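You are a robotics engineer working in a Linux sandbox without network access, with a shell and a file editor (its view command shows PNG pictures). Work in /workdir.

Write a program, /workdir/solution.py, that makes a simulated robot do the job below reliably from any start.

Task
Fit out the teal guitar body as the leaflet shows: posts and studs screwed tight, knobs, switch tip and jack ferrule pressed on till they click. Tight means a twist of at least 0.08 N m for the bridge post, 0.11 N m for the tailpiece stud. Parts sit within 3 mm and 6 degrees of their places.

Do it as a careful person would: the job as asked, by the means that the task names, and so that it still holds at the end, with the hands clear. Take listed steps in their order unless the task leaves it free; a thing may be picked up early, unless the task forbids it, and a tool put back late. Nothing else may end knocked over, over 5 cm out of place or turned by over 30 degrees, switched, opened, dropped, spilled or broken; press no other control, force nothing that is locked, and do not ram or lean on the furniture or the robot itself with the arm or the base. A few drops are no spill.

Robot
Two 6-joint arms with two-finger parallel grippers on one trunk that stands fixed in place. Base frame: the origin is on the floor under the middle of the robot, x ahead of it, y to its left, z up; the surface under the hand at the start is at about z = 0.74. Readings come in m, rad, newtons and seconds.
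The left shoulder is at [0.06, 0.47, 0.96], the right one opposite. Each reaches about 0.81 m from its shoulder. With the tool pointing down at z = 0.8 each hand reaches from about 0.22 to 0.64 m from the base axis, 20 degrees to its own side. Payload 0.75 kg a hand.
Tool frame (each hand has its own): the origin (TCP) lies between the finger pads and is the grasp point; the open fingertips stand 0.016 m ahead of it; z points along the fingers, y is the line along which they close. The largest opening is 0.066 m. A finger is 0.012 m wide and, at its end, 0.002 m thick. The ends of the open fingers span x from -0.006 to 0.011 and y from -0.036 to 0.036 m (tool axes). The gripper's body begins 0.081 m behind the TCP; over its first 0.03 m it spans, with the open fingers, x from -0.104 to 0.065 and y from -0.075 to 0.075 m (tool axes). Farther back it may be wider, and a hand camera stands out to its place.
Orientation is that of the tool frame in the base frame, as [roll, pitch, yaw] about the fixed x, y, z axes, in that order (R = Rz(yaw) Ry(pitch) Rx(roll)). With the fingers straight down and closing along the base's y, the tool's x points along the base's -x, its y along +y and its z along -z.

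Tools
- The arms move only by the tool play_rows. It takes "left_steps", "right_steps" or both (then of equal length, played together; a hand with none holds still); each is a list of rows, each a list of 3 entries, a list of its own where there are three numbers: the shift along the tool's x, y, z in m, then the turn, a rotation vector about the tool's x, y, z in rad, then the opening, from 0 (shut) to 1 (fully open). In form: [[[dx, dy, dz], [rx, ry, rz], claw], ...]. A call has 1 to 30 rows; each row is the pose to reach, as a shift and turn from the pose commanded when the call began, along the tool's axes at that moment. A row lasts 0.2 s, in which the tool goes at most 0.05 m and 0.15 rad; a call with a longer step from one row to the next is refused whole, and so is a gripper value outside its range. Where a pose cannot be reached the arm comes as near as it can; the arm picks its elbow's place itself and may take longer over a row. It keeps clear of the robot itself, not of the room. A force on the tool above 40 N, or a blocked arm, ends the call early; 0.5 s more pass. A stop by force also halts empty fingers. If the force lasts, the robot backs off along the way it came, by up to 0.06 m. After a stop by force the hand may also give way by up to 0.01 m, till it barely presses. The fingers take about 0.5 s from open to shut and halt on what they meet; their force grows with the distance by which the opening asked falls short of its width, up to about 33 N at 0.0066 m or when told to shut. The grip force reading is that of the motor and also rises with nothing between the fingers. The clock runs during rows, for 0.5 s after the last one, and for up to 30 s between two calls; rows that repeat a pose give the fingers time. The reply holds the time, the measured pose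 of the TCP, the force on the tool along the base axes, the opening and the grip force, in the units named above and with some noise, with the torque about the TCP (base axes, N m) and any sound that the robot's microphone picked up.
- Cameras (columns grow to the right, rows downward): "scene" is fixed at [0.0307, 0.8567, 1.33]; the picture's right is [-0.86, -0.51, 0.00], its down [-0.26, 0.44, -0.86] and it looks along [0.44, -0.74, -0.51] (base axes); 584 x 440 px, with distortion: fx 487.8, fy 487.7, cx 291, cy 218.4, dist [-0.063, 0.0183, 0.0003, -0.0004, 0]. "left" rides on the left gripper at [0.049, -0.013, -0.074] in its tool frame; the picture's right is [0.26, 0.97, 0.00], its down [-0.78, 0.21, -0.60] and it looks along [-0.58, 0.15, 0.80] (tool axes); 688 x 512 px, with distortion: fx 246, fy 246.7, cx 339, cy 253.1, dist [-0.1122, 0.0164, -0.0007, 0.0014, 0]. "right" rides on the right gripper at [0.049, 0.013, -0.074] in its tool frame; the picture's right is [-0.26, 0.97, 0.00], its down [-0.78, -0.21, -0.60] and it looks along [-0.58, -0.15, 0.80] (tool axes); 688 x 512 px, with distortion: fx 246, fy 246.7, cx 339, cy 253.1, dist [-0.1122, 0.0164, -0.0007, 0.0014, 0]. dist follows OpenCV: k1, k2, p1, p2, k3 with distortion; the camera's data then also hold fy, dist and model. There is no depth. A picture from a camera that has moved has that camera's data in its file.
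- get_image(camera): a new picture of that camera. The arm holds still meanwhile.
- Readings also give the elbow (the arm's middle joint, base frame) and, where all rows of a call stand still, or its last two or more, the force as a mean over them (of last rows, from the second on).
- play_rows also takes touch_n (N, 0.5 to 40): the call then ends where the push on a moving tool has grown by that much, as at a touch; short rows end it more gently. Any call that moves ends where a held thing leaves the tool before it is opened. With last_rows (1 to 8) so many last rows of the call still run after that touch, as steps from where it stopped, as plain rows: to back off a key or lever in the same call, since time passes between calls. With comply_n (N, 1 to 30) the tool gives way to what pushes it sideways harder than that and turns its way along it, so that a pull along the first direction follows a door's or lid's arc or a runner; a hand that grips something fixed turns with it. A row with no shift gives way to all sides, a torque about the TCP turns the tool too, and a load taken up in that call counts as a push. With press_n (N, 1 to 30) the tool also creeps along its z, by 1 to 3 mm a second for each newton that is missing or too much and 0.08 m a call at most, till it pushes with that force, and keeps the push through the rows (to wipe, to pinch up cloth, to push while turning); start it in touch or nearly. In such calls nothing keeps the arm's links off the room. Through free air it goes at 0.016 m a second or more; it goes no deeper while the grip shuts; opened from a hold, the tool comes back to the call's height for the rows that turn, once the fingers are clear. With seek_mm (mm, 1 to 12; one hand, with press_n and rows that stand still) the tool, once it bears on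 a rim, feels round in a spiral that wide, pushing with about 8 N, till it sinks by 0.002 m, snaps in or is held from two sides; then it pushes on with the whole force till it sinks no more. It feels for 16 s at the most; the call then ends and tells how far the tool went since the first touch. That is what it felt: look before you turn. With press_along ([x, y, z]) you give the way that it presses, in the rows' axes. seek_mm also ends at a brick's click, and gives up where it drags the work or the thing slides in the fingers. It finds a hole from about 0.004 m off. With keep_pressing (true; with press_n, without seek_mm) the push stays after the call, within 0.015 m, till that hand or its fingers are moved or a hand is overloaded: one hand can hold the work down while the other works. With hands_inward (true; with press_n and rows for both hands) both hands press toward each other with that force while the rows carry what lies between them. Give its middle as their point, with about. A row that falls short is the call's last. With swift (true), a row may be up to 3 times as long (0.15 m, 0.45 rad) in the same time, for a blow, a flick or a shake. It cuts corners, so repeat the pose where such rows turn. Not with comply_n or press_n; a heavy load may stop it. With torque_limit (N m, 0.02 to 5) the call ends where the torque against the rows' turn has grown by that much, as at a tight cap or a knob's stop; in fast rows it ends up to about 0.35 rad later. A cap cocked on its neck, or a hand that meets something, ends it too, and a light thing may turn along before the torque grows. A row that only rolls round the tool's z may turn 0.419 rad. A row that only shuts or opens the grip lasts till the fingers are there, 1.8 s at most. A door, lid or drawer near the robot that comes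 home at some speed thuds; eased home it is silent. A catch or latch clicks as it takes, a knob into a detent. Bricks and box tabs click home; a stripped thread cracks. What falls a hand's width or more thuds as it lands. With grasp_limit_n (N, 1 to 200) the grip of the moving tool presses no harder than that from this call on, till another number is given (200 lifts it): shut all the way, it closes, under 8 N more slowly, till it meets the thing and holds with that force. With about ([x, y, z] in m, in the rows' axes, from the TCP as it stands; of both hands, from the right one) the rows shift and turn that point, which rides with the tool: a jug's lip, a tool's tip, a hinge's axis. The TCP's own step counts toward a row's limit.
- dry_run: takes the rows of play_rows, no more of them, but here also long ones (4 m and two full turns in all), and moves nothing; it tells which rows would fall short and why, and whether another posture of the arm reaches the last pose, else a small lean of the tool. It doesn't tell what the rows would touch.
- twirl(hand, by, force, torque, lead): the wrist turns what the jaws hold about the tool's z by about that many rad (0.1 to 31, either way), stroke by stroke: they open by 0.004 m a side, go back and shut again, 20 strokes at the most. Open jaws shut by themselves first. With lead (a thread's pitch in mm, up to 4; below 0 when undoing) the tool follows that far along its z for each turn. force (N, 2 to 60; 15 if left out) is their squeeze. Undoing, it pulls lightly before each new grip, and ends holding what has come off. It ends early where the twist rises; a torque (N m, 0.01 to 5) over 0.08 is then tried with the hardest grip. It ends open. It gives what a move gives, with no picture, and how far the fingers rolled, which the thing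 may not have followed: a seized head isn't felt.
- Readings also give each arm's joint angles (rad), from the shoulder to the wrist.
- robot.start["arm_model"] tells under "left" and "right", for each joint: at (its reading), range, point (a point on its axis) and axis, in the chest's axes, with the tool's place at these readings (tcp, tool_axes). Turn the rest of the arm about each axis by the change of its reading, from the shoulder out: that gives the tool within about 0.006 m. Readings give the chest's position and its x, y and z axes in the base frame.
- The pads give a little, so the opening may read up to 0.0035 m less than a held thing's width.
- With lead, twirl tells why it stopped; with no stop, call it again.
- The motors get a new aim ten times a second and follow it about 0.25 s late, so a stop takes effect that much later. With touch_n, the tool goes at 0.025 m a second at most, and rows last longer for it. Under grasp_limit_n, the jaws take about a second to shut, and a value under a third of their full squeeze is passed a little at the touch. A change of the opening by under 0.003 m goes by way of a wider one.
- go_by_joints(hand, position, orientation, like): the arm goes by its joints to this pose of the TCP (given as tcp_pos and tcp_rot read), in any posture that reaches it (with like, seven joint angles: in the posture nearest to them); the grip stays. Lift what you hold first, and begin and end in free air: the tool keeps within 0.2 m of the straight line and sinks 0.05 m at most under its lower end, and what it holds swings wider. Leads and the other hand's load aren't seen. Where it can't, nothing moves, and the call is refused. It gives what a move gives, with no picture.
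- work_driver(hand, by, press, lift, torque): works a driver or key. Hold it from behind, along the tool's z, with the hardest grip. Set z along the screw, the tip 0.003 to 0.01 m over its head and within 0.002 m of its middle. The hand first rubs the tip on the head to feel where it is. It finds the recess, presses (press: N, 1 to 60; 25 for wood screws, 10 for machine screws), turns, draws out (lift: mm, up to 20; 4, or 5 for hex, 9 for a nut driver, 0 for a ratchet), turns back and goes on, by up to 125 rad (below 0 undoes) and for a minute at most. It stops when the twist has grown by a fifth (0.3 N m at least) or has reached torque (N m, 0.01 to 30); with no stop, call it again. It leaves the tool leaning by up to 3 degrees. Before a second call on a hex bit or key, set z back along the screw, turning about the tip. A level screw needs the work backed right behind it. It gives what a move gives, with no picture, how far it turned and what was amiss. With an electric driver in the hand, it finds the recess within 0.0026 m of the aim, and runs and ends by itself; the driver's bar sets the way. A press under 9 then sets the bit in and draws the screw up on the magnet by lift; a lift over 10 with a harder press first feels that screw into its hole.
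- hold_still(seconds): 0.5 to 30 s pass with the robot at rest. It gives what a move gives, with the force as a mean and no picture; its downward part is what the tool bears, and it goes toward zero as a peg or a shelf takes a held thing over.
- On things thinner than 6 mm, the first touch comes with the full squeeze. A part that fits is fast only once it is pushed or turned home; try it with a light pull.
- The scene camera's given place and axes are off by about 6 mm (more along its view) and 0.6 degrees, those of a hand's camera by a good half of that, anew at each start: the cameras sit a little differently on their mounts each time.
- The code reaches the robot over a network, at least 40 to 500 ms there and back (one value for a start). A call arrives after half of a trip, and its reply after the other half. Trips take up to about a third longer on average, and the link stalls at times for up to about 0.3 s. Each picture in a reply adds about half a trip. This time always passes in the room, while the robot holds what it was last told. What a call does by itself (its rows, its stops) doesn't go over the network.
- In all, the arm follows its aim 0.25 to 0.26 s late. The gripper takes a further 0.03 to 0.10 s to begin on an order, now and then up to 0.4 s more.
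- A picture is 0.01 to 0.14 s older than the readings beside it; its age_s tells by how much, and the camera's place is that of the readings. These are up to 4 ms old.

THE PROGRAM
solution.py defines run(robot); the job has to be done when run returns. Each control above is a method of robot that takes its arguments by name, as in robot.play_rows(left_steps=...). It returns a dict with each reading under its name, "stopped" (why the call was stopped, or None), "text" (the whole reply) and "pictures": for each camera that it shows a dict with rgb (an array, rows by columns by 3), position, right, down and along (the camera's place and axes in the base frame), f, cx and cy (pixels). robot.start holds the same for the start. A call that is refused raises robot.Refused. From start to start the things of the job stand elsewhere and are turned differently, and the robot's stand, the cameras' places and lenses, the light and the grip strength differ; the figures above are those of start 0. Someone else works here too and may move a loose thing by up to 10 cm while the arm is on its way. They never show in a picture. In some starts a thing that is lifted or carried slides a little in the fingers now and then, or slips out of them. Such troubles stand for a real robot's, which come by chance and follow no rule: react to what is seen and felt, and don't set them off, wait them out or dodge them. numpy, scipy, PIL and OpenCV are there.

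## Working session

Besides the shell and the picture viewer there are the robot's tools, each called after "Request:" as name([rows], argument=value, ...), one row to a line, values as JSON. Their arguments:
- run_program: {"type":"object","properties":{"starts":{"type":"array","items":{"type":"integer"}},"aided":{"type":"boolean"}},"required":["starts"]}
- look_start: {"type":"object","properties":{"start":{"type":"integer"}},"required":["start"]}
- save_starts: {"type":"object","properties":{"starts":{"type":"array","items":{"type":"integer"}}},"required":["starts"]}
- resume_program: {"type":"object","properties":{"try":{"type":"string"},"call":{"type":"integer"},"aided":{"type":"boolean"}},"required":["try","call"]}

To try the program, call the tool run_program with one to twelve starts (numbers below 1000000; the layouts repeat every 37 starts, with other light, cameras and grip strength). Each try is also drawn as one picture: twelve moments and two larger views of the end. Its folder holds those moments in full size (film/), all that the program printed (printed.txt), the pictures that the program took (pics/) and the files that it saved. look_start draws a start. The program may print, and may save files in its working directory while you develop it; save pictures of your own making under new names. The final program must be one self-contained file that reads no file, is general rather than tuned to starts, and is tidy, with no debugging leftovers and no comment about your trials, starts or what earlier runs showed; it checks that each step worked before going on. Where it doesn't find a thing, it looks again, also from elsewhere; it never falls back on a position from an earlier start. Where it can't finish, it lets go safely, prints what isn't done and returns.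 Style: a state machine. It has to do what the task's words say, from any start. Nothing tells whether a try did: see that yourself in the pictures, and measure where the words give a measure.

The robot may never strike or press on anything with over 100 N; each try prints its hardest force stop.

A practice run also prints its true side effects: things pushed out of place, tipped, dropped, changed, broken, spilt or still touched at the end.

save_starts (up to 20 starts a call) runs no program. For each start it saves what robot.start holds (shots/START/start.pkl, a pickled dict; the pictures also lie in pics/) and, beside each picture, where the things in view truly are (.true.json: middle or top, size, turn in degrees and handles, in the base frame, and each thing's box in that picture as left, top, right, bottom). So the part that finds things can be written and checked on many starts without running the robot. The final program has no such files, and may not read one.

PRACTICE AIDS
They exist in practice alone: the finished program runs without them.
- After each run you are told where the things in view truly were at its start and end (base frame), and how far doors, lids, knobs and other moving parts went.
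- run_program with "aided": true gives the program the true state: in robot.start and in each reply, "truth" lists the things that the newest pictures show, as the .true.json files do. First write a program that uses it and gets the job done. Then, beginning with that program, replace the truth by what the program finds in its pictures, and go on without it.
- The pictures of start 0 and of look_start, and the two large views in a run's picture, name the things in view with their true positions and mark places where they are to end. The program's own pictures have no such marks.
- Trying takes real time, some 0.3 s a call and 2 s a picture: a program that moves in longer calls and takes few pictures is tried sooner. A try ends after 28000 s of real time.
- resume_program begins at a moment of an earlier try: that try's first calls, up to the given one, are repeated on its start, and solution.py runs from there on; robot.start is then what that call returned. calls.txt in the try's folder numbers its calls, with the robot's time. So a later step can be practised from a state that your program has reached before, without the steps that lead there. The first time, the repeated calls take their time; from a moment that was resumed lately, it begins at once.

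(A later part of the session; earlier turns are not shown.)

Request:
run_program(starts=[54,55,56,51,53,38,40,41,46,48], aided=true)

```text
start 54: the program ran to its end; ended at 1395 s after 788 calls; force stops 0; side effects: none; picture: runs/025_start54/film.png
truly, at the start (base frame, m): neck pickup middle [0.422, -0.283, 0.752], turned -148.0 degrees; pickup ring middle [0.698, -0.342, 0.744], turned 36.0 degrees; bridge pickup middle [0.468, -0.384, 0.752], turned -36.0 degrees; pickup ring middle [0.612, -0.47, 0.744], turned -109.0 degrees; guitar bridge middle [0.33, -0.413, 0.746], turned 100.0 degrees; tailpiece middle [0.321, -0.252, 0.746], turned 77.0 degrees; white pickguard middle [0.572, 0.354, 0.758], turned -95.0 degrees; bridge post middle [0.709, -0.274, 0.754], turned -52.0 degrees; tailpiece stud middle [0.421, -0.486, 0.755], turned 16.0 degrees; bridge post middle [0.703, -0.221, 0.754], turned 3.0 degrees; tailpiece stud middle [0.524, -0.464, 0.755], turned -73.0 degrees; volume knob middle [0.369, 0.312, 0.747], turned -59.0 degrees; volume knob middle [0.319, 0.405, 0.747], turned 39.0 degrees; tone knob middle [0.425, 0.482, 0.747], turned -105.0 degrees; tone knob middle [0.421, 0.297, 0.747], turned -143.0 degrees; switch tip middle [0.291, 0.318, 0.749], turned 123.0 degrees
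truly, at the end (base frame, m): neck pickup middle [0.462, -0.059, 0.782], turned -90.0 degrees; pickup ring middle [0.463, 0.027, 0.788], turned -89.0 degrees; bridge pickup middle [0.462, 0.027, 0.782], turned 90.0 degrees; pickup ring middle [0.463, -0.059, 0.788], turned -90.0 degrees; guitar bridge middle [0.462, 0.079, 0.798], turned -90.0 degrees; tailpiece middle [0.461, 0.127, 0.79], turned -90.0 degrees; white pickguard middle [0.389, -0.026, 0.785], turned -90.0 degrees; switch washer middle [0.546, -0.109, 0.785], turned -128.0 degrees; bridge post middle [0.425, 0.079, 0.788], turned -7.0 degrees; tailpiece stud middle [0.421, 0.127, 0.788], turned 124.0 degrees; bridge post middle [0.499, 0.079, 0.788], turned 39.0 degrees; tailpiece stud middle [0.503, 0.127, 0.788], turned 19.0 degrees; volume knob middle [0.372, 0.086, 0.794], turned -74.0 degrees; volume knob middle [0.332, 0.116, 0.794], turned 10.0 degrees; tone knob middle [0.337, 0.177, 0.794], turned -150.0 degrees; tone knob middle [0.377, 0.159, 0.794], turned -158.0 degrees
calls 788 pics 105 sim 1395 wall 1572 cpu 167 mem 289 left []

start 55: the program ran to its end; ended at 1459 s after 794 calls; force stops 0; side effects: none; picture: runs/025_start55/film.png
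truly, at the start (base frame, m): neck pickup middle [0.324, -0.255, 0.752], turned 21.0 degrees; pickup ring middle [0.43, -0.247, 0.744], turned -81.0 degrees; bridge pickup middle [0.43, -0.338, 0.752], turned -79.0 degrees; pickup ring middle [0.585, -0.499, 0.744], turned 130.0 degrees; guitar bridge middle [0.39, -0.464, 0.746], turned -123.0 degrees; tailpiece middle [0.49, -0.399, 0.746], turned -90.0 degrees; white pickguard middle [0.573, 0.375, 0.758], turned -90.0 degrees; switch washer middle [0.498, 0.43, 0.757], turned -90.0 degrees; bridge post middle [0.643, -0.174, 0.754], turned 21.0 degrees; tailpiece stud middle [0.611, -0.232, 0.755], turned 145.0 degrees; bridge post middle [0.281, -0.33, 0.754], turned -144.0 degrees; tailpiece stud middle [0.673, -0.324, 0.755], turned -129.0 degrees; volume knob middle [0.432, 0.395, 0.747], turned 171.0 degrees; volume knob middle [0.466, 0.499, 0.747], turned 89.0 degrees; tone knob middle [0.706, 0.361, 0.747], turned 77.0 degrees; tone knob middle [0.33, 0.295, 0.747], turned -82.0 degrees
truly, at the end (base frame, m): neck pickup middle [0.462, -0.06, 0.782], turned -89.0 degrees; pickup ring middle [0.462, 0.026, 0.788], turned 90.0 degrees; bridge pickup middle [0.462, 0.025, 0.782], turned 90.0 degrees; pickup ring middle [0.461, -0.06, 0.788], turned 91.0 degrees; guitar bridge middle [0.461, 0.079, 0.798], turned 90.0 degrees; tailpiece middle [0.461, 0.126, 0.79], turned 90.0 degrees; white pickguard middle [0.39, -0.028, 0.785], turned -90.0 degrees; switch washer middle [0.546, -0.11, 0.785], turned -129.0 degrees; bridge post middle [0.498, 0.078, 0.788], turned -6.0 degrees; tailpiece stud middle [0.502, 0.126, 0.788], turned -138.0 degrees; bridge post middle [0.424, 0.078, 0.788], turned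 144.0 degrees; volume knob middle [0.371, 0.085, 0.794], turned 140.0 degrees; volume knob middle [0.331, 0.115, 0.794], turned 43.0 degrees; tone knob middle [0.336, 0.176, 0.794], turned 91.0 degrees; tone knob middle [0.376, 0.158, 0.794], turned -99.0 degrees; switch tip middle [0.546, -0.109, 0.799], turned -76.0 degrees
calls 794 pics 99 sim 1459 wall 1705 cpu 218 mem 285 left []

start 56: the program ran to its end; ended at 1935 s after 1117 calls; force stops 0; side effects: none; picture: runs/025_start56/film.png
truly, at the start (base frame, m): neck pickup middle [0.355, -0.291, 0.752], turned -99.0 degrees; pickup ring middle [0.746, -0.353, 0.744], turned -146.0 degrees; bridge pickup middle [0.372, -0.394, 0.752], turned 110.0 degrees; pickup ring middle [0.342, -0.502, 0.744], turned -62.0 degrees; guitar bridge middle [0.266, -0.435, 0.746], turned 178.0 degrees; tailpiece middle [0.492, -0.409, 0.746], turned 116.0 degrees; white pickguard middle [0.568, 0.336, 0.758], turned -91.0 degrees; switch washer middle [0.494, 0.393, 0.757], turned -91.0 degrees; bridge post middle [0.443, -0.299, 0.754], turned -95.0 degrees; tailpiece stud middle [0.285, -0.3, 0.755], turned 168.0 degrees; bridge post middle [0.695, -0.18, 0.754], turned 116.0 degrees; tailpiece stud middle [0.425, -0.536, 0.755], turned 39.0 degrees; volume knob middle [0.648, 0.275, 0.747], turned 78.0 degrees; volume knob middle [0.304, 0.263, 0.747], turned -177.0 degrees; tone knob middle [0.392, 0.265, 0.747], turned -42.0 degrees; tone knob middle [0.37, 0.416, 0.747], turned -38.0 degrees
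truly, at the end (base frame, m): neck pickup middle [0.465, -0.114, 0.782], turned -91.0 degrees; pickup ring middle [0.467, -0.029, 0.788], turned 89.0 degrees; bridge pickup middle [0.467, -0.029, 0.782], turned 89.0 degrees; pickup ring middle [0.464, -0.114, 0.788], turned -91.0 degrees; guitar bridge middle [0.468, 0.025, 0.798], turned -91.0 degrees; tailpiece middle [0.47, 0.072, 0.79], turned -91.0 degrees; white pickguard middle [0.393, -0.08, 0.785], turned -91.0 degrees; switch washer middle [0.548, -0.165, 0.785], turned 95.0 degrees; bridge post middle [0.431, 0.025, 0.788], turned -13.0 degrees; tailpiece stud middle [0.51, 0.072, 0.788], turned -115.0 degrees; tailpiece stud middle [0.428, 0.073, 0.788], turned 130.0 degrees; volume knob middle [0.339, 0.064, 0.794], turned 34.0 degrees; volume knob middle [0.378, 0.033, 0.794], turned -177.0 degrees; tone knob middle [0.384, 0.106, 0.794], turned -58.0 degrees; tone knob middle [0.345, 0.125, 0.794], turned -68.0 degrees; switch tip middle [0.548, -0.165, 0.799], turned 159.0 degrees
calls 1117 pics 147 sim 1935 wall 2588 cpu 411 mem 292 left []

start 51: the program ran to its end; ended at 514 s after 278 calls; force stops 0; side effects: none; picture: runs/025_start51/film.png
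truly, at the start (base frame, m): neck pickup middle [0.283, -0.388, 0.752], turned -173.0 degrees; pickup ring middle [0.493, -0.418, 0.744], turned -147.0 degrees; bridge pickup middle [0.382, -0.335, 0.752], turned 97.0 degrees; pickup ring middle [0.689, -0.533, 0.744], turned 156.0 degrees; guitar bridge middle [0.734, -0.334, 0.746], turned 55.0 degrees; tailpiece middle [0.483, -0.58, 0.746], turned -142.0 degrees; white pickguard middle [0.572, 0.251, 0.758], turned -95.0 degrees; switch washer middle [0.502, 0.314, 0.757], turned -95.0 degrees; bridge post middle [0.387, -0.459, 0.754], turned -127.0 degrees; tailpiece stud middle [0.697, -0.398, 0.755], turned -158.0 degrees; bridge post middle [0.344, -0.523, 0.754], turned -9.0 degrees; tailpiece stud middle [0.556, -0.529, 0.755], turned -7.0 degrees; volume knob middle [0.409, 0.243, 0.747], turned -119.0 degrees; volume knob middle [0.654, 0.186, 0.747], turned -177.0 degrees; tone knob middle [0.295, 0.281, 0.747], turned 13.0 degrees; tone knob middle [0.32, 0.426, 0.747], turned -47.0 degrees
truly, at the end (base frame, m): neck pickup middle [0.283, -0.388, 0.752], turned -173.0 degrees; pickup ring middle [0.493, -0.418, 0.744], turned -147.0 degrees; bridge pickup middle [0.382, -0.335, 0.752], turned 97.0 degrees; pickup ring middle [0.689, -0.533, 0.744], turned 156.0 degrees; guitar bridge middle [0.734, -0.334, 0.746], turned 55.0 degrees; tailpiece middle [0.483, -0.58, 0.746], turned -142.0 degrees; white pickguard middle [0.572, 0.251, 0.758], turned -95.0 degrees; switch washer middle [0.502, 0.314, 0.757], turned -95.0 degrees; tailpiece stud middle [0.697, -0.398, 0.755], turned -158.0 degrees; tailpiece stud middle [0.556, -0.529, 0.755], turned -7.0 degrees; volume knob middle [0.409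, 0.243, 0.747], turned -119.0 degrees; volume knob middle [0.654, 0.186, 0.747], turned -177.0 degrees; tone knob middle [0.295, 0.281, 0.747], turned 13.0 degrees; tone knob middle [0.32, 0.426, 0.747], turned -47.0 degrees; jack ferrule middle [0.344, 0.187, 0.75], turned -47.0 degrees; stud block middle [0.573, -0.415, 0.749], turned -90.0 degrees
calls 278 pics 32 sim 514 wall 639 cpu 82 mem 289 left [0, 1, 2, 3, 4, 5, 6, 7, 8, 9, 10, 11, 12, 13, 14, 15, 16, 17]

start 53: the program ran to its end; ended at 1671 s after 874 calls; force stops 0; side effects: none; picture: runs/025_start53/film.png
truly, at the start (base frame, m): neck pickup middle [0.346, -0.401, 0.752], turned -139.0 degrees; pickup ring middle [0.377, -0.553, 0.744], turned -165.0 degrees; bridge pickup middle [0.635, -0.375, 0.752], turned 159.0 degrees; pickup ring middle [0.492, -0.428, 0.744], turned 85.0 degrees; guitar bridge middle [0.414, -0.37, 0.746], turned 178.0 degrees; tailpiece middle [0.515, -0.599, 0.746], turned 62.0 degrees; white pickguard middle [0.58, 0.298, 0.758], turned -91.0 degrees; switch washer middle [0.505, 0.354, 0.757], turned -91.0 degrees; bridge post middle [0.323, -0.325, 0.754], turned 38.0 degrees; tailpiece stud middle [0.312, -0.473, 0.755], turned 59.0 degrees; bridge post middle [0.517, -0.502, 0.754], turned 115.0 degrees; tailpiece stud middle [0.376, -0.328, 0.755], turned -109.0 degrees; volume knob middle [0.753, 0.312, 0.747], turned -126.0 degrees; volume knob middle [0.415, 0.355, 0.747], turned 2.0 degrees; tone knob middle [0.41, 0.176, 0.747], turned 132.0 degrees; tone knob middle [0.354, 0.439, 0.747], turned 31.0 degrees
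truly, at the end (base frame, m): pickup ring middle [0.462, -0.161, 0.788], turned -89.0 degrees; bridge pickup middle [0.461, -0.076, 0.782], turned 91.0 degrees; pickup ring middle [0.461, -0.076, 0.788], turned 91.0 degrees; guitar bridge middle [0.462, -0.021, 0.798], turned -90.0 degrees; tailpiece middle [0.462, 0.027, 0.79], turned -90.0 degrees; white pickguard middle [0.39, -0.128, 0.785], turned -90.0 degrees; bridge post middle [0.499, -0.022, 0.788], turned 145.0 degrees; tailpiece stud middle [0.42, 0.026, 0.788], turned -176.0 degrees; bridge post middle [0.425, -0.022, 0.788], turned 152.0 degrees; tailpiece stud middle [0.502, 0.026, 0.793], turned -145.0 degrees; volume knob middle [0.331, 0.014, 0.794], turned -126.0 degrees; volume knob middle [0.372, -0.016, 0.794], turned -43.0 degrees; tone knob middle [0.376, 0.058, 0.794], turned 132.0 degrees; tone knob middle [0.336, 0.075, 0.794], turned -29.0 degrees; jack ferrule middle [0.411, 0.112, 0.782], turned -6.0 degrees; trim board middle [0.543, 0.299, 0.751], turned -90.0 degrees
calls 874 pics 99 sim 1671 wall 1737 cpu 171 mem 289 left []

start 38: the program ran to its end; ended at 1867 s after 1072 calls; force stops 0; side effects: none; picture: runs/025_start38/film.png
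truly, at the start (base frame, m): neck pickup middle [0.297, -0.235, 0.752], turned 84.0 degrees; pickup ring middle [0.463, -0.239, 0.744], turned 95.0 degrees; bridge pickup middle [0.346, -0.377, 0.752], turned -130.0 degrees; pickup ring middle [0.593, -0.491, 0.744], turned 118.0 degrees; guitar bridge middle [0.48, -0.308, 0.746], turned 89.0 degrees; tailpiece middle [0.461, -0.4, 0.746], turned -84.0 degrees; white pickguard middle [0.573, 0.375, 0.758], turned -90.0 degrees; switch washer middle [0.498, 0.43, 0.757], turned -90.0 degrees; bridge post middle [0.681, -0.251, 0.754], turned -51.0 degrees; tailpiece stud middle [0.684, -0.434, 0.755], turned 138.0 degrees; bridge post middle [0.643, -0.366, 0.754], turned -3.0 degrees; tailpiece stud middle [0.474, -0.353, 0.755], turned -178.0 degrees; volume knob middle [0.638, 0.322, 0.747], turned -92.0 degrees; volume knob middle [0.544, 0.521, 0.747], turned 54.0 degrees; tone knob middle [0.406, 0.32, 0.747], turned -138.0 degrees; tone knob middle [0.401, 0.46, 0.747], turned 130.0 degrees
truly, at the end (base frame, m): neck pickup middle [0.463, -0.06, 0.782], turned 91.0 degrees; pickup ring middle [0.463, 0.027, 0.788], turned -89.0 degrees; bridge pickup middle [0.462, 0.026, 0.782], turned 91.0 degrees; pickup ring middle [0.462, -0.06, 0.788], turned 91.0 degrees; guitar bridge middle [0.461, 0.079, 0.798], turned -89.0 degrees; tailpiece middle [0.461, 0.127, 0.79], turned 90.0 degrees; white pickguard middle [0.391, -0.028, 0.785], turned -89.0 degrees; switch washer middle [0.547, -0.109, 0.785], turned 141.0 degrees; tailpiece stud middle [0.421, 0.126, 0.788], turned -113.0 degrees; bridge post middle [0.425, 0.079, 0.788], turned 31.0 degrees; tailpiece stud middle [0.503, 0.127, 0.788], turned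 -100.0 degrees; volume knob middle [0.372, 0.085, 0.794], turned -121.0 degrees; volume knob middle [0.332, 0.115, 0.794], turned -6.0 degrees; tone knob middle [0.376, 0.158, 0.794], turned -152.0 degrees; tone knob middle [0.336, 0.176, 0.794], turned 85.0 degrees; switch tip middle [0.548, -0.108, 0.8], turned 53.0 degrees
calls 1072 pics 147 sim 1867 wall 2483 cpu 405 mem 303 left []

start 40: the program ran to its end; ended at 1580 s after 875 calls; force stops 0; side effects: none; picture: runs/025_start40/film.png
truly, at the start (base frame, m): neck pickup middle [0.365, -0.327, 0.752], turned 101.0 degrees; pickup ring middle [0.681, -0.279, 0.744], turned 86.0 degrees; bridge pickup middle [0.379, -0.526, 0.752], turned 79.0 degrees; pickup ring middle [0.476, -0.39, 0.744], turned 104.0 degrees; guitar bridge middle [0.347, -0.436, 0.746], turned 55.0 degrees; tailpiece middle [0.522, -0.511, 0.746], turned -141.0 degrees; white pickguard middle [0.576, 0.306, 0.758], turned -89.0 degrees; switch washer middle [0.499, 0.359, 0.757], turned -89.0 degrees; bridge post middle [0.637, -0.332, 0.754], turned -84.0 degrees; tailpiece stud middle [0.729, -0.455, 0.755], turned -171.0 degrees; bridge post middle [0.521, -0.288, 0.754], turned 129.0 degrees; tailpiece stud middle [0.449, -0.303, 0.755], turned -88.0 degrees; volume knob middle [0.313, 0.228, 0.747], turned 102.0 degrees; volume knob middle [0.361, 0.295, 0.747], turned 141.0 degrees; tone knob middle [0.406, 0.293, 0.747], turned 172.0 degrees; tone knob middle [0.374, 0.346, 0.747], turned -26.0 degrees
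truly, at the end (base frame, m): neck pickup middle [0.462, -0.112, 0.782], turned 90.0 degrees; pickup ring middle [0.463, -0.028, 0.788], turned 90.0 degrees; bridge pickup middle [0.463, -0.027, 0.782], turned -90.0 degrees; pickup ring middle [0.462, -0.112, 0.788], turned 90.0 degrees; guitar bridge middle [0.463, 0.026, 0.798], turned 90.0 degrees; tailpiece middle [0.462, 0.074, 0.79], turned 91.0 degrees; white pickguard middle [0.39, -0.078, 0.785], turned -90.0 degrees; switch washer middle [0.547, -0.162, 0.785], turned -128.0 degrees; bridge post middle [0.426, 0.026, 0.788], turned -110.0 degrees; tailpiece stud middle [0.422, 0.074, 0.788], turned -148.0 degrees; tailpiece stud middle [0.504, 0.074, 0.788], turned -35.0 degrees; volume knob middle [0.373, 0.033, 0.794], turned 90.0 degrees; volume knob middle [0.333, 0.063, 0.794], turned 112.0 degrees; tone knob middle [0.378, 0.106, 0.794], turned 159.0 degrees; tone knob middle [0.338, 0.124, 0.794], turned -55.0 degrees; switch tip middle [0.547, -0.162, 0.8], turned -75.0 degrees
calls 875 pics 102 sim 1580 wall 1756 cpu 216 mem 287 left []

start 41: the program ran to its end; ended at 471 s after 214 calls; force stops 0; side effects: none; picture: runs/025_start41/film.png
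truly, at the start (base frame, m): neck pickup middle [0.344, -0.262, 0.752], turned 166.0 degrees; pickup ring middle [0.72, -0.304, 0.744], turned -125.0 degrees; bridge pickup middle [0.326, -0.396, 0.752], turned -4.0 degrees; pickup ring middle [0.46, -0.322, 0.744], turned -179.0 degrees; guitar bridge middle [0.444, -0.424, 0.746], turned -40.0 degrees; tailpiece middle [0.657, -0.432, 0.746], turned -90.0 degrees; white pickguard middle [0.568, 0.344, 0.758], turned -91.0 degrees; switch washer middle [0.494, 0.401, 0.757], turned -91.0 degrees; bridge post middle [0.284, -0.223, 0.754], turned -4.0 degrees; tailpiece stud middle [0.521, -0.248, 0.755], turned 97.0 degrees; bridge post middle [0.281, -0.276, 0.754], turned 26.0 degrees; tailpiece stud middle [0.512, -0.379, 0.755], turned -120.0 degrees; volume knob middle [0.311, 0.295, 0.747], turned -23.0 degrees; volume knob middle [0.35, 0.517, 0.747], turned -33.0 degrees; tone knob middle [0.524, 0.518, 0.747], turned 56.0 degrees; tone knob middle [0.276, 0.437, 0.747], turned 140.0 degrees
truly, at the end (base frame, m): neck pickup middle [0.344, -0.262, 0.752], turned 166.0 degrees; pickup ring middle [0.72, -0.304, 0.744], turned -125.0 degrees; bridge pickup middle [0.326, -0.396, 0.752], turned -4.0 degrees; pickup ring middle [0.46, -0.322, 0.744], turned -179.0 degrees; guitar bridge middle [0.444, -0.424, 0.746], turned -40.0 degrees; tailpiece middle [0.657, -0.432, 0.746], turned -90.0 degrees; white pickguard middle [0.568, 0.344, 0.758], turned -91.0 degrees; switch washer middle [0.494, 0.401, 0.757], turned -91.0 degrees; bridge post middle [0.501, 0.078, 0.789], turned 83.0 degrees; tailpiece stud middle [0.521, -0.248, 0.755], turned 97.0 degrees; bridge post middle [0.427, 0.078, 0.793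], turned 114.0 degrees; tailpiece stud middle [0.512, -0.379, 0.755], turned -120.0 degrees; volume knob middle [0.311, 0.295, 0.747], turned -23.0 degrees; volume knob middle [0.35, 0.517, 0.747], turned -33.0 degrees; tone knob middle [0.524, 0.518, 0.747], turned 56.0 degrees; tone knob middle [0.276, 0.437, 0.747], turned 140.0 degrees
calls 214 pics 36 sim 470 wall 607 cpu 81 mem 289 left [0, 1, 2, 3, 4, 5, 6, 7, 8, 9, 10, 11, 12, 13, 14, 15, 16, 17]

start 46: the program ran to its end; ended at 1250 s after 689 calls; force stops 0; side effects: none; picture: runs/025_start46/film.png
truly, at the start (base frame, m): neck pickup middle [0.35, -0.449, 0.752], turned -1.0 degrees; pickup ring middle [0.291, -0.345, 0.744], turned -21.0 degrees; bridge pickup middle [0.699, -0.231, 0.752], turned 100.0 degrees; pickup ring middle [0.441, -0.467, 0.744], turned -40.0 degrees; guitar bridge middle [0.302, -0.252, 0.746], turned 110.0 degrees; tailpiece middle [0.667, -0.354, 0.746], turned -126.0 degrees; white pickguard middle [0.552, 0.392, 0.758], turned -92.0 degrees; switch washer middle [0.478, 0.45, 0.757], turned -92.0 degrees; bridge post middle [0.623, -0.22, 0.754], turned 44.0 degrees; tailpiece stud middle [0.417, -0.368, 0.755], turned -142.0 degrees; bridge post middle [0.457, -0.297, 0.754], turned 100.0 degrees; tailpiece stud middle [0.453, -0.229, 0.755], turned -20.0 degrees; volume knob middle [0.294, 0.479, 0.747], turned 14.0 degrees; volume knob middle [0.405, 0.288, 0.747], turned -178.0 degrees; tone knob middle [0.344, 0.297, 0.747], turned 112.0 degrees; tone knob middle [0.297, 0.287, 0.747], turned -112.0 degrees
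truly, at the end (base frame, m): neck pickup middle [0.411, -0.059, 0.782], turned -89.0 degrees; pickup ring middle [0.41, 0.027, 0.788], turned 91.0 degrees; bridge pickup middle [0.41, 0.026, 0.782], turned 91.0 degrees; pickup ring middle [0.412, -0.058, 0.788], turned -89.0 degrees; guitar bridge middle [0.41, 0.08, 0.798], turned -89.0 degrees; tailpiece middle [0.409, 0.127, 0.79], turned 91.0 degrees; white pickguard middle [0.339, -0.027, 0.785], turned -89.0 degrees; switch washer middle [0.497, -0.107, 0.785], turned -156.0 degrees; tailpiece stud middle [0.368, 0.127, 0.788], turned -169.0 degrees; bridge post middle [0.373, 0.079, 0.788], turned 178.0 degrees; tailpiece stud middle [0.45, 0.128, 0.788], turned 31.0 degrees; volume knob middle [0.28, 0.115, 0.794], turned -45.0 degrees; volume knob middle [0.32, 0.086, 0.794], turned 168.0 degrees; tone knob middle [0.284, 0.176, 0.794], turned 84.0 degrees; tone knob middle [0.324, 0.159, 0.794], turned -126.0 degrees; switch tip middle [0.497, -0.107, 0.8], turned -58.0 degrees
calls 689 pics 96 sim 1250 wall 1438 cpu 156 mem 289 left []

start 48: the program ran to its end; ended at 1976 s after 1099 calls; force stops 0; side effects: none; picture: runs/025_start48/film.png
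truly, at the start (base frame, m): neck pickup middle [0.35, -0.4, 0.752], turned -163.0 degrees; pickup ring middle [0.472, -0.202, 0.744], turned -96.0 degrees; bridge pickup middle [0.57, -0.451, 0.752], turned -73.0 degrees; pickup ring middle [0.456, -0.306, 0.744], turned 112.0 degrees; guitar bridge middle [0.364, -0.214, 0.746], turned -71.0 degrees; tailpiece middle [0.669, -0.399, 0.746], turned -17.0 degrees; white pickguard middle [0.634, 0.442, 0.758], turned -97.0 degrees; switch washer middle [0.566, 0.506, 0.757], turned -97.0 degrees; bridge post middle [0.511, -0.391, 0.754], turned -141.0 degrees; tailpiece stud middle [0.278, -0.325, 0.755], turned -10.0 degrees; bridge post middle [0.498, -0.175, 0.754], turned 174.0 degrees; tailpiece stud middle [0.443, -0.229, 0.755], turned -49.0 degrees; volume knob middle [0.364, 0.429, 0.747], turned 73.0 degrees; volume knob middle [0.419, 0.428, 0.747], turned -139.0 degrees; tone knob middle [0.689, 0.286, 0.747], turned 42.0 degrees; tone knob middle [0.456, 0.56, 0.747], turned 105.0 degrees
truly, at the end (base frame, m): neck pickup middle [0.463, -0.009, 0.782], turned -90.0 degrees; pickup ring middle [0.463, 0.076, 0.788], turned -90.0 degrees; bridge pickup middle [0.462, 0.076, 0.782], turned 90.0 degrees; pickup ring middle [0.463, -0.008, 0.788], turned -90.0 degrees; guitar bridge middle [0.463, 0.129, 0.798], turned 90.0 degrees; tailpiece middle [0.463, 0.177, 0.79], turned 91.0 degrees; white pickguard middle [0.39, 0.023, 0.785], turned -90.0 degrees; switch washer middle [0.547, -0.059, 0.785], turned -111.0 degrees; bridge post middle [0.426, 0.129, 0.788], turned -77.0 degrees; tailpiece stud middle [0.421, 0.177, 0.788], turned 6.0 degrees; bridge post middle [0.5, 0.129, 0.788], turned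 -138.0 degrees; tailpiece stud middle [0.503, 0.177, 0.788], turned -25.0 degrees; volume knob middle [0.373, 0.136, 0.794], turned 43.0 degrees; volume knob middle [0.332, 0.165, 0.794], turned 176.0 degrees; tone knob middle [0.377, 0.209, 0.794], turned -33.0 degrees; tone knob middle [0.337, 0.226, 0.794], turned 44.0 degrees
calls 1099 pics 158 sim 1976 wall 2645 cpu 480 mem 290 left []
```

```bash
cd /workdir/dev; python3 s.py 025_start41; sed -n '/^STEP 0 /,$p' ../runs/025_start41/out.txt | tail -130 | cut -c1-220
```

```text
== 025_start41
survey -knob body [455.9 81.1 785. -89.5]
0 #46 R0f D L4>> I V85,86,
1 #81 R24>> I V76,81,
0 #102 R V77,84, R V80,80, R V82,82, R V80,83, R V82,83, | The bridge post is in its place but could not be made fast. W | calls 214 pics 36 sim 470 wall 607 cpu 81 mem 289 left [0, 1, 2, 3, 4, 5, 6, 7, 8, 9, 10, 11, 12, 13, 14, 15, 16, 17]
    sink[-5.3] [ 0.3  0.3 -7.6  0.1] F [-3  4  0]
    sink[-2.] [-0.   0.1 -4.6 -0. ] F [ 6 -6  1]
    sink[-5.3] [-0.4  0.3 -7.3 -0. ] F [ 7 -5  1]
    sink[-2.] [-1.   0.1 -4.6  0.1] F [ 8 -7  0]
    sink[-5.3] [-1.1  0.2 -4.6  0.1] F [-4  4  0]
    settled#117 True
    sink[-6. -3.] [ 1.  -0.4 -2.2 -0.2] F [-9  8 -1]
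    roll#119 5.40 True [ 2.3 -1.1 -2.7] tip [ 2.2 -1.   3.3] lvl -6.0 gap 3.4 lag 11.6 T 0.03 Fz 0 yaw -175 tilt 0 foot 777
 VERIFY #121 t255
   cal#123 [-0.9  0.2  0.2]
   fit#123 0.77 [ 0.6 -0.  -0.7  0.1  0.4  0. ]
   fit#123 0.84 [-1.6  0.5 -2.5  1.7  4.9 -0. ]
 REACH_SCREW #123 t256
    travel#126 [-0.1  1.3 -0.8] gap 27.4
   cal#127 [ 0.3  0.3 -0. ]
 RUN_DOWN #127 t276
    sink[3.] [-0.  -0.7  3.3 -0.1] F [-5  5  1]
    sink[-2.] [ 0.9 -1.4  0.3 -0.1] F [0 0 3]
    sink[-5.3] [-1.5  0.5 -8.  -0. ] F [ 2 -2  2]
    sink[-2.] [ -1.1   1.7 -11.1  -0.1] F [ 9 -8  0]
    sink[-5.3] [ -1.2   1.8 -11.2  -0.1] F [-1  0 -1]
    sink[-5.3] [ 0.  -0.5 -4.2  0.1] F [-8  8  0]
    sink[-5.3] [ 0.2 -0.5 -3.9  0.1] F [-8  7  0]
    sink[-5.3] [ 0.6 -0.8 -3.8  0.1] F [ 4 -3  0]
    sink[-5.3] [-0.2 -0.2 -3.9  0.2] F [-8  6  0]
    settled#138 True
    sink[-6. -3.] [ 1.4 -0.5 -1.5 -0.3] F [-10   9   0]
    roll#140 5.40 True [ 0.8 -0.4 -2.5] tip [ 0.8 -0.4  3.5] lvl -6.0 gap 3.4 lag 7.8 T 0.09 Fz 0 yaw 2 tilt 0 foot 776
 VERIFY #142 t302
   cal#144 [-0.5  0.1  0.2]
   fit#144 0.80 [ 0.8 -0.1 -0.7  0.   0.2  0. ]
   fit#144 0.80 [ 0.9 -0.1 -0.5  0.   0.2  0. ]
 REACH_SCREW #144 t304
    travel#147 [0.2 1.1 0.3] gap 27.7
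   cal#148 [-0.5  0.3 -1.2]
 RUN_DOWN #148 t324
    sink[3.] [ 0.6 -1.9  4.6 -0.2] F [0 0 3]
    sink[-2.] [ 0.5 -1.  -0.3  0. ] F [ 2 -1  2]
    sink[-5.3] [-1.7  0.6 -7.8 -0.1] F [-8  6  1]
    sink[-5.3] [-0.6  0.5 -6.1 -0.1] F [-4  3  1]
    settled#153 True
    sink[-6. -3.] [ 1.8 -0.7 -5.8  0.2] F [ 6 -6  0]
    roll#155 1.70 True [-1.2  0.4 -6.7] tip [ 3.6 -2.1 -0.7] lvl -6.0 gap 18.5 lag 1.6 T -0.01 Fz 1 yaw -92 tilt 0 foot 776
    roll#156 -1.69 True [ 0.5  0.7 -8.8] tip [ 0.4  0.7 -2.5] lvl -6.3 gap 28.3 lag -9.1 T -0.06 Fz 0 yaw -92 tilt 0 foot 776
 RUN_DOWN #156 t343
    sink[-5.6] [-0.1  1.4 -6.7  0.3] F [-9  8  1]
    sink[-5.6] [ 0.8  0.7 -5.7  0.3] F [-12  10   0]
    settled#159 True
    sink[-6.3 -3. ] [ 1.4 -0.6 -5.5 -0.1] F [-2  1  0]
    roll#161 1.70 True [-1.8 -0.1 -7.6] tip [ 3.1 -2.5 -1.3] lvl -6.3 gap 18.5 lag -1.2 T 0.00 Fz 4 yaw 174 tilt 0 foot 776
    roll#162 -1.70 True [ 2.  -2.9 -3.6] tip [ 1.9 -2.8  3. ] lvl -6.7 gap 27.4 lag -5.7 T 0.01 Fz 0 yaw 174 tilt 0 foot 776
 RUN_DOWN #162 t360
    sink[-6.] [-0.2 -1.  -9.6 -0.3] F [ 5 -5  1]
    sink[-6.] [-0.2 -0.4 -5.2 -0.2] F [-4  4  1]
    settled#165 True
    sink[-6.7 -3. ] [ 0.4 -1.1 -1.8 -0.1] F [-2  3  1]
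    roll#167 1.70 True [-2.  -0.1 -2.8] tip [ 2.8 -2.6  3.8] lvl -6.7 gap 3.4 lag 0.1 T -0.02 Fz 5 yaw 92 tilt 0 foot 775
 VERIFY #169 t376
   cal#171 [ 0.2 -0.5  0.2]
   fit#171 0.82 [-0.4 -0.3 -1.6 -0.1 -0.1  0. ]
   fit#171 0.82 [ 0.1 -0.1 -2.5  0.  -0.6  0. ]
 REACH_SCREW #171 t378
    travel#172 [-0.7  3.  -2.7] gap 27.4
   cal#173 [0.  0.5 0.2]
 RUN_DOWN #173 t383
    sink[2.3] [-0.5 -2.   2.8 -0.2] F [-5  3  2]
    sink[-2.7] [-1.1 -0.3 -2.4 -0.1] F [-5  4  2]
    sink[-6.] [-0.3 -0.8 -4.8 -0.1] F [-3  2  2]
    sink[-6.] [ 1.3  1.5 -6.5  0.2] F [-6  6  2]
    sink[-6.] [ 0.2  0.3 -6.6  0.2] F [0 1 2]
    settled#178 True
    sink[-6.7 -3. ] [ 0.2 -0.1 -8.9 -0.2] F [-3  2 -1]
    roll#180 1.70 True [-0.3  0.  -7.7] tip [ 4.6 -2.4 -1. ] lvl -6.7 gap 18.5 lag 4.8 T 0.03 Fz 1 yaw -3 tilt 0 foot 775
    roll#181 -1.69 True [ 0.9 -0.6 -9.2] tip [ 0.8 -0.6 -2.2] lvl -7.0 gap 28.3 lag -4.4 T 0.01 Fz 0 yaw -3 tilt 0 foot 775
 RUN_DOWN #181 t401
    sink[-6.3] [-0.2  0.2 -7.3 -0.1] F [0 1 1]
    settled#183 True
    sink[-7. -3.] [ 0.5 -0.4 -3.3 -0.1] F [-12  11   1]
    roll#185 1.70 True [-2.3 -0.3 -5.5] tip [ 2.6 -2.7  1.5] lvl -7.0 gap 3.4 lag 1.3 T 0.02 Fz 1 yaw -93 tilt 0 foot 775
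 VERIFY #187 t417
   cal#189 [ 0.4 -0.6  1.6]
   fit#189 0.80 [-0.6 -0.3 -3.  -0.1  0.1  0. ]
   fit#189 0.83 [-0.  -0.  -4.2  0.  -0.1  0. ]
 REACH_SCREW #189 t418
    travel#190 [ 0.9  2.1 -1.8] gap 27.7
   cal#191 [-0.2  0.6 -0. ]
 RUN_DOWN #191 t424
    sink[2.] [-0.3 -2.3  4.  -0.1] F [-1  1  2]
    sink[-3.] [-0.2 -1.1 -1.4 -0.1] F [ 2 -1  3]
    sink[-6.3] [-1.3  1.4 -9.6  0.2] F [-12  11   0]
    sink[-6.3] [-0.1  0.6 -7.6  0.2] F [-11  11   2]
    settled#196 True
    sink[-7. -3.] [ 1.2 -0.5 -7.7 -0.4] F [ 4 -4  0]
    roll#198 1.70 True [-0.4 -0.2 -8.1] tip [ 4.4 -2.7 -1.1] lvl -7.0 gap 18.5 lag -1.3 T -0.01 Fz 0 yaw 176 tilt 0 foot 775
    roll#199 -1.69 True [ 1.7 -1.2 -7.8] tip [ 1.7 -1.1 -0.5] lvl -7.3 gap 28.3 lag -6.7 T 0.00 Fz 0 yaw 176 tilt 0 foot 775
 RUN_DOWN #199 t445
    sink[-6.6] [ 0.1  1.  -9.8 -0.3] F [-6  6  1]
    sink[-3.3] [ 1.9 -1.  -1.8 -0.1] F [ 3 -4  1]
    sink[-6.6] [-0.6  0.4 -4.7 -0.1] F [-3  3  2]
    sink[-6.6] [ 0.2 -0.  -4.7 -0.1] F [ 2 -2  1]
    sink[-6.6] [ 1.2 -0.8 -5.5  0.3] F [ 3 -3  3]
    sink[-6.6] [ 0.8 -1.  -5.8  0.3] F [-1  1  1]
    settled#206 True
    sink[-7.3 -3. ] [-0.8  0.8 -5.6 -0.2] F [-10   9   0]
    roll#208 1.70 True [ 1.2 -0.2 -5.8] tip [ 6.  -2.6  1.6] lvl -7.3 gap 3.4 lag 3.6 T 0.03 Fz 6 yaw 86 tilt 0 foot 774
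 VERIFY #210 t464
   cal#212 [-0.4  0.1  0. ]
   fit#212 0.82 [-0.3 -0.3 -2.4 -0.1  0.2 -0. ]
   fit#212 0.83 [-0.  -0.2 -3.2 -0.2 -0.   0. ]
The bridge post is in its place but could not be made fast.
 WITHDRAW #212 t466
Not done: the bridge post.
Not done: the bridge post.
Not done: the tailpiece.
Not done: the tailpiece stud.
Not done: the tailpiece stud.
Not done: the bridge.
Not done: the black pickup.
Not done: the silver pickup.
Not done: the pickup ring.
Not done: the pickup ring.
Not done: the pickguard.
Not done: the jack ferrule.
Not done: the switch washer.
Not done: the switch tip.
Not done: the black knob.
Not done: the black knob.
Not done: the amber knob.
Not done: the amber knob.
calls 214 pics 36 sim 470 wall 607 cpu 81 mem 289 left [0, 1, 2, 3, 4, 5, 6, 7, 8, 9, 10, 11, 12, 13, 14, 15, 16, 17]
```

```bash
cd /workdir/dev && sed -n '1,/ VERIFY #121/p' ../runs/025_start41/out.txt | cut -c1-200 | head -150
```

```text
 SURVEY #0 t0
   cal#5 [10.6  9.3  0.6]
   cal#8 [ 1.4  2.4 -0. ]
   cal#11 [-0.3  0.4 -0.1]
   cal#17 [ 2.4 -0.3  1. ]
   missing black knob
   cal#28 [-7.8 -0.1  0.7]
   cal#31 [-0.9 -0.1  0.1]
   cal#34 [-0.4  0.1  0. ]
   cal#40 [-1.3 -0.2  1.2]
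   cal#43 [-0.9 -0.6  0.9]
  body [455.9  81.1 785.  -89.5]
STEP 0 bridge post #46 t87
 PLAN #46 t87
   plan right cost 4.1 gcost 0.0 lean 0 seats 1 [ 0.   0.  12.5] places 18 width 19
 APPROACH #46 t87
    travel#47 [-2.2 -1.9 -1.6] gap 43.1
   cal#48 [-0.7 -0.6 -0.3]
   fit#48 0.94 [ 0.6  1.  -0.9 -0.   0.  -0. ]
 TAKE #48 t122
    sink[9.] [ 1.8  2.5 10.7  0.2] F [0 2 4]
    sink[4.] [-0.   0.5  4.1 -0.2] F [1 1 3]
    sink[0.2] [ 0.1  0.3  0.3 -0.2] F [2 1 3]
    settled#51 True
    gap 18.2 33.1
 CARRY #52 t129
   dest 0 [373.9  -4.  785. ] tilt 0 lean 0 cost 0.0 stretch 0.568
    travel#53 [-0.7  0.2 -1.7] gap 18.2
   cal#54 [-0.  -0.2 -0.3]
   fit#54 0.85 [ 0.4  0.2 -0.3  0.3 -0.6 -0.1]
   inspect True [-0.7 -0.3  0.   0.  -0.  -0. ]
 SET_DOWN #54 t133
    sink[5.] [ 1.2  0.2  7.1 -0.1] F [1 3 2]
    sink[2.] [ 1.3  0.4  3.6 -0.1] F [1 1 2]
    sink[-0.7] [-0.9 -1.2 -1.9 -0.1] F [-3 -5  3]
 PLAN #60 t141
   plan left cost 0.1 gcost 0.0 lean 4 seats 1 [ 0.1 -0.2 12.8] places 18 width 19
 APPROACH #62 t145
    travel#63 [-1.   2.6 -4.1] gap 43.1
   cal#64 [ 0.   0.1 -0.6]
   fit#64 0.89 [-0.6 -1.2 -0.9  0.   0.1 -0. ]
 TAKE #64 t149
    sink[9.] [ 1.6 -1.6 12.5 -0.1] F [ 1 -1  3]
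    sink[4.] [-0.8 -1.2  5.2  0.1] F [ 2 -2  2]
    sink[0.2] [-0.1  0.1  0.   0. ] F [1 0 2]
    settled#67 True
    gap 18.2 32.6
 CARRY #68 t156
   dest 1 [493.1  81.7 773.8] tilt 0 lean 4 cost 0.0 stretch 0.571
    travel#69 [-2.4 -1.7 -1.3] gap 18.2
   cal#70 [-0.4  0.3 -0.5]
   fit#70 0.77 [ 0.4 -0.7  2.  -2.9 -3.2 -0.1]
   inspect True [-2.2  0.2 -1.9 -0.1 -4.4 -0.1]
   dest 1 [493.1  81.7 773.8] tilt 0 lean 0 cost 0.4 stretch 0.582
    travel#71 [ 0.3 -0.6  0.2] gap 18.2
   cal#72 [-0.2 -0.   0.2]
   fit#72 0.80 [-0.2 -0.2  0.  -0.5  0.6 -0. ]
   inspect True [-0.  -0.1  0.  -0.1  0.1  0. ]
 INSERT #72 t165
    sink[5.] [ 1.  -0.8  7.   0.2] F [1 0 2]
    sink[2.] [-0.8  0.8 -0.6  0.2] F [0 0 1]
    stir[ 0.  -2.7  1.1  1. ] [ 0.6  0.8 -3.7 -0.1] F [ 2 -2  2]
    stir[-3.7 -6.3  1.1  2.5] [ 0.2  0.7 -7.3  0. ] F [ 2 -1  8]
 VERIFY #79 t177
   cal#81 [ 0.3 -0.5  0.3]
   fit#81 0.85 [ 0.1 -0.  -1.2 -0.1 -0.  -0. ]
   fit#81 0.86 [ 0.2  0.6 -2.1  1.  -0.2  0. ]
STEP 1 bridge post #81 t179
 PLAN #81 t179
   plan right cost 2.4 gcost 0.0 lean 24 seats 1 [ 1.1 -0.6 14.5] places 18 width 19
 APPROACH #83 t184
    travel#84 [-0.2 -2.3 -1.5] gap 43.1
   fit#85 0.83 [ 1.8  0.4 -0.5 -0.   0.  -0. ]
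 TAKE #85 t188
    sink[9.] [ 0.9  0.8 10.4 -0.4] F [0 1 3]
    sink[4.] [ 0.2 -0.1  3.6 -0.1] F [0 1 3]
    sink[0.2] [-0.1 -0.1  0.4 -0. ] F [0 1 2]
    settled#88 True
    gap 18.5 33.1
 CARRY #89 t195
   dest 1 [419.4  81.1 773.8] tilt 0 lean 24 cost 1.1 stretch 0.575
    travel#90 [ 1.8 -0.7 -2.9] gap 18.5
   fit#91 0.51 [0.2 3.  1.  0.6 0.4 0.1]
   fit#91 0.75 [ 1.6  2.4 -1.4  4.2 -2.7  0.3]
   inspect True [-1.8 -0.4  2.5  0.1 -5.  -0.5]
   dest 1 [419.4  81.1 773.8] tilt 0 lean 19 cost 2.1 stretch 0.591
    travel#92 [ 1.6 -0.2 -2.1] gap 18.5
   cal#93 [ 0.2 -0.6 -0.6]
   fit#93 0.79 [ 0.2  0.1 -0.1 -0.  -0.2  0.3]
   inspect True [-0.  -0.1  0.   0.  -0.  -0.4]
 INSERT #93 t204
    sink[5.] [-0.2 -0.2  6.   0.2] F [1 1 2]
    sink[2.] [-0.1  0.4  4.3  0.1] F [1 1 2]
    stir[ 0.  -2.7  1.1  1. ] [ 0.6  1.  -3.3 -0.3] F [6 7 7]
    stir[-3.3 -6.3  1.1  2.5] [ 1.2  1.9 -6.5 -0.5] F [-4 -7  2]
 VERIFY #100 t216
   cal#102 [-0.1 -0.1  0.4]
   fit#102 0.76 [-0.2  0.2 -0.7  1.3  0.9 -0.5]
   fit#102 0.81 [-0.4  0.9 -0.9  3.1  1.8  0. ]
STEP 0 bridge post #102 t217
 REACH_SCREW #102 t217
    travel#105 [-1.5  0.9 -3.1] gap 28.3
   cal#106 [-0.5  0.7 -0.4]
 RUN_DOWN #106 t228
    sink[3.] [ 1.8 -1.1  6.2  0. ] F [ 2 -1  3]
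    sink[-2.] [-1.1  1.6 -5.   0.1] F [-7  6  1]
    sink[-5.3] [ 0.2  0.2 -6.7  0.1] F [ 5 -5  1]
    sink[-5.3] [ 0.3  0.3 -7.6  0.1] F [-3  4  0]
    sink[-2.] [-0.   0.1 -4.6 -0. ] F [ 6 -6  1]
    sink[-5.3] [-0.4  0.3 -7.3 -0. ] F [ 7 -5  1]
    sink[-2.] [-1.   0.1 -4.6  0.1] F [ 8 -7  0]
    sink[-5.3] [-1.1  0.2 -4.6  0.1] F [-4  4  0]
    settled#117 True
    sink[-6. -3.] [ 1.  -0.4 -2.2 -0.2] F [-9  8 -1]
    roll#119 5.40 True [ 2.3 -1.1 -2.7] tip [ 2.2 -1.   3.3] lvl -6.0 gap 3.4 lag 11.6 T 0.03 Fz 0 yaw -175 tilt 0 foot 777
 VERIFY #121 t255
```

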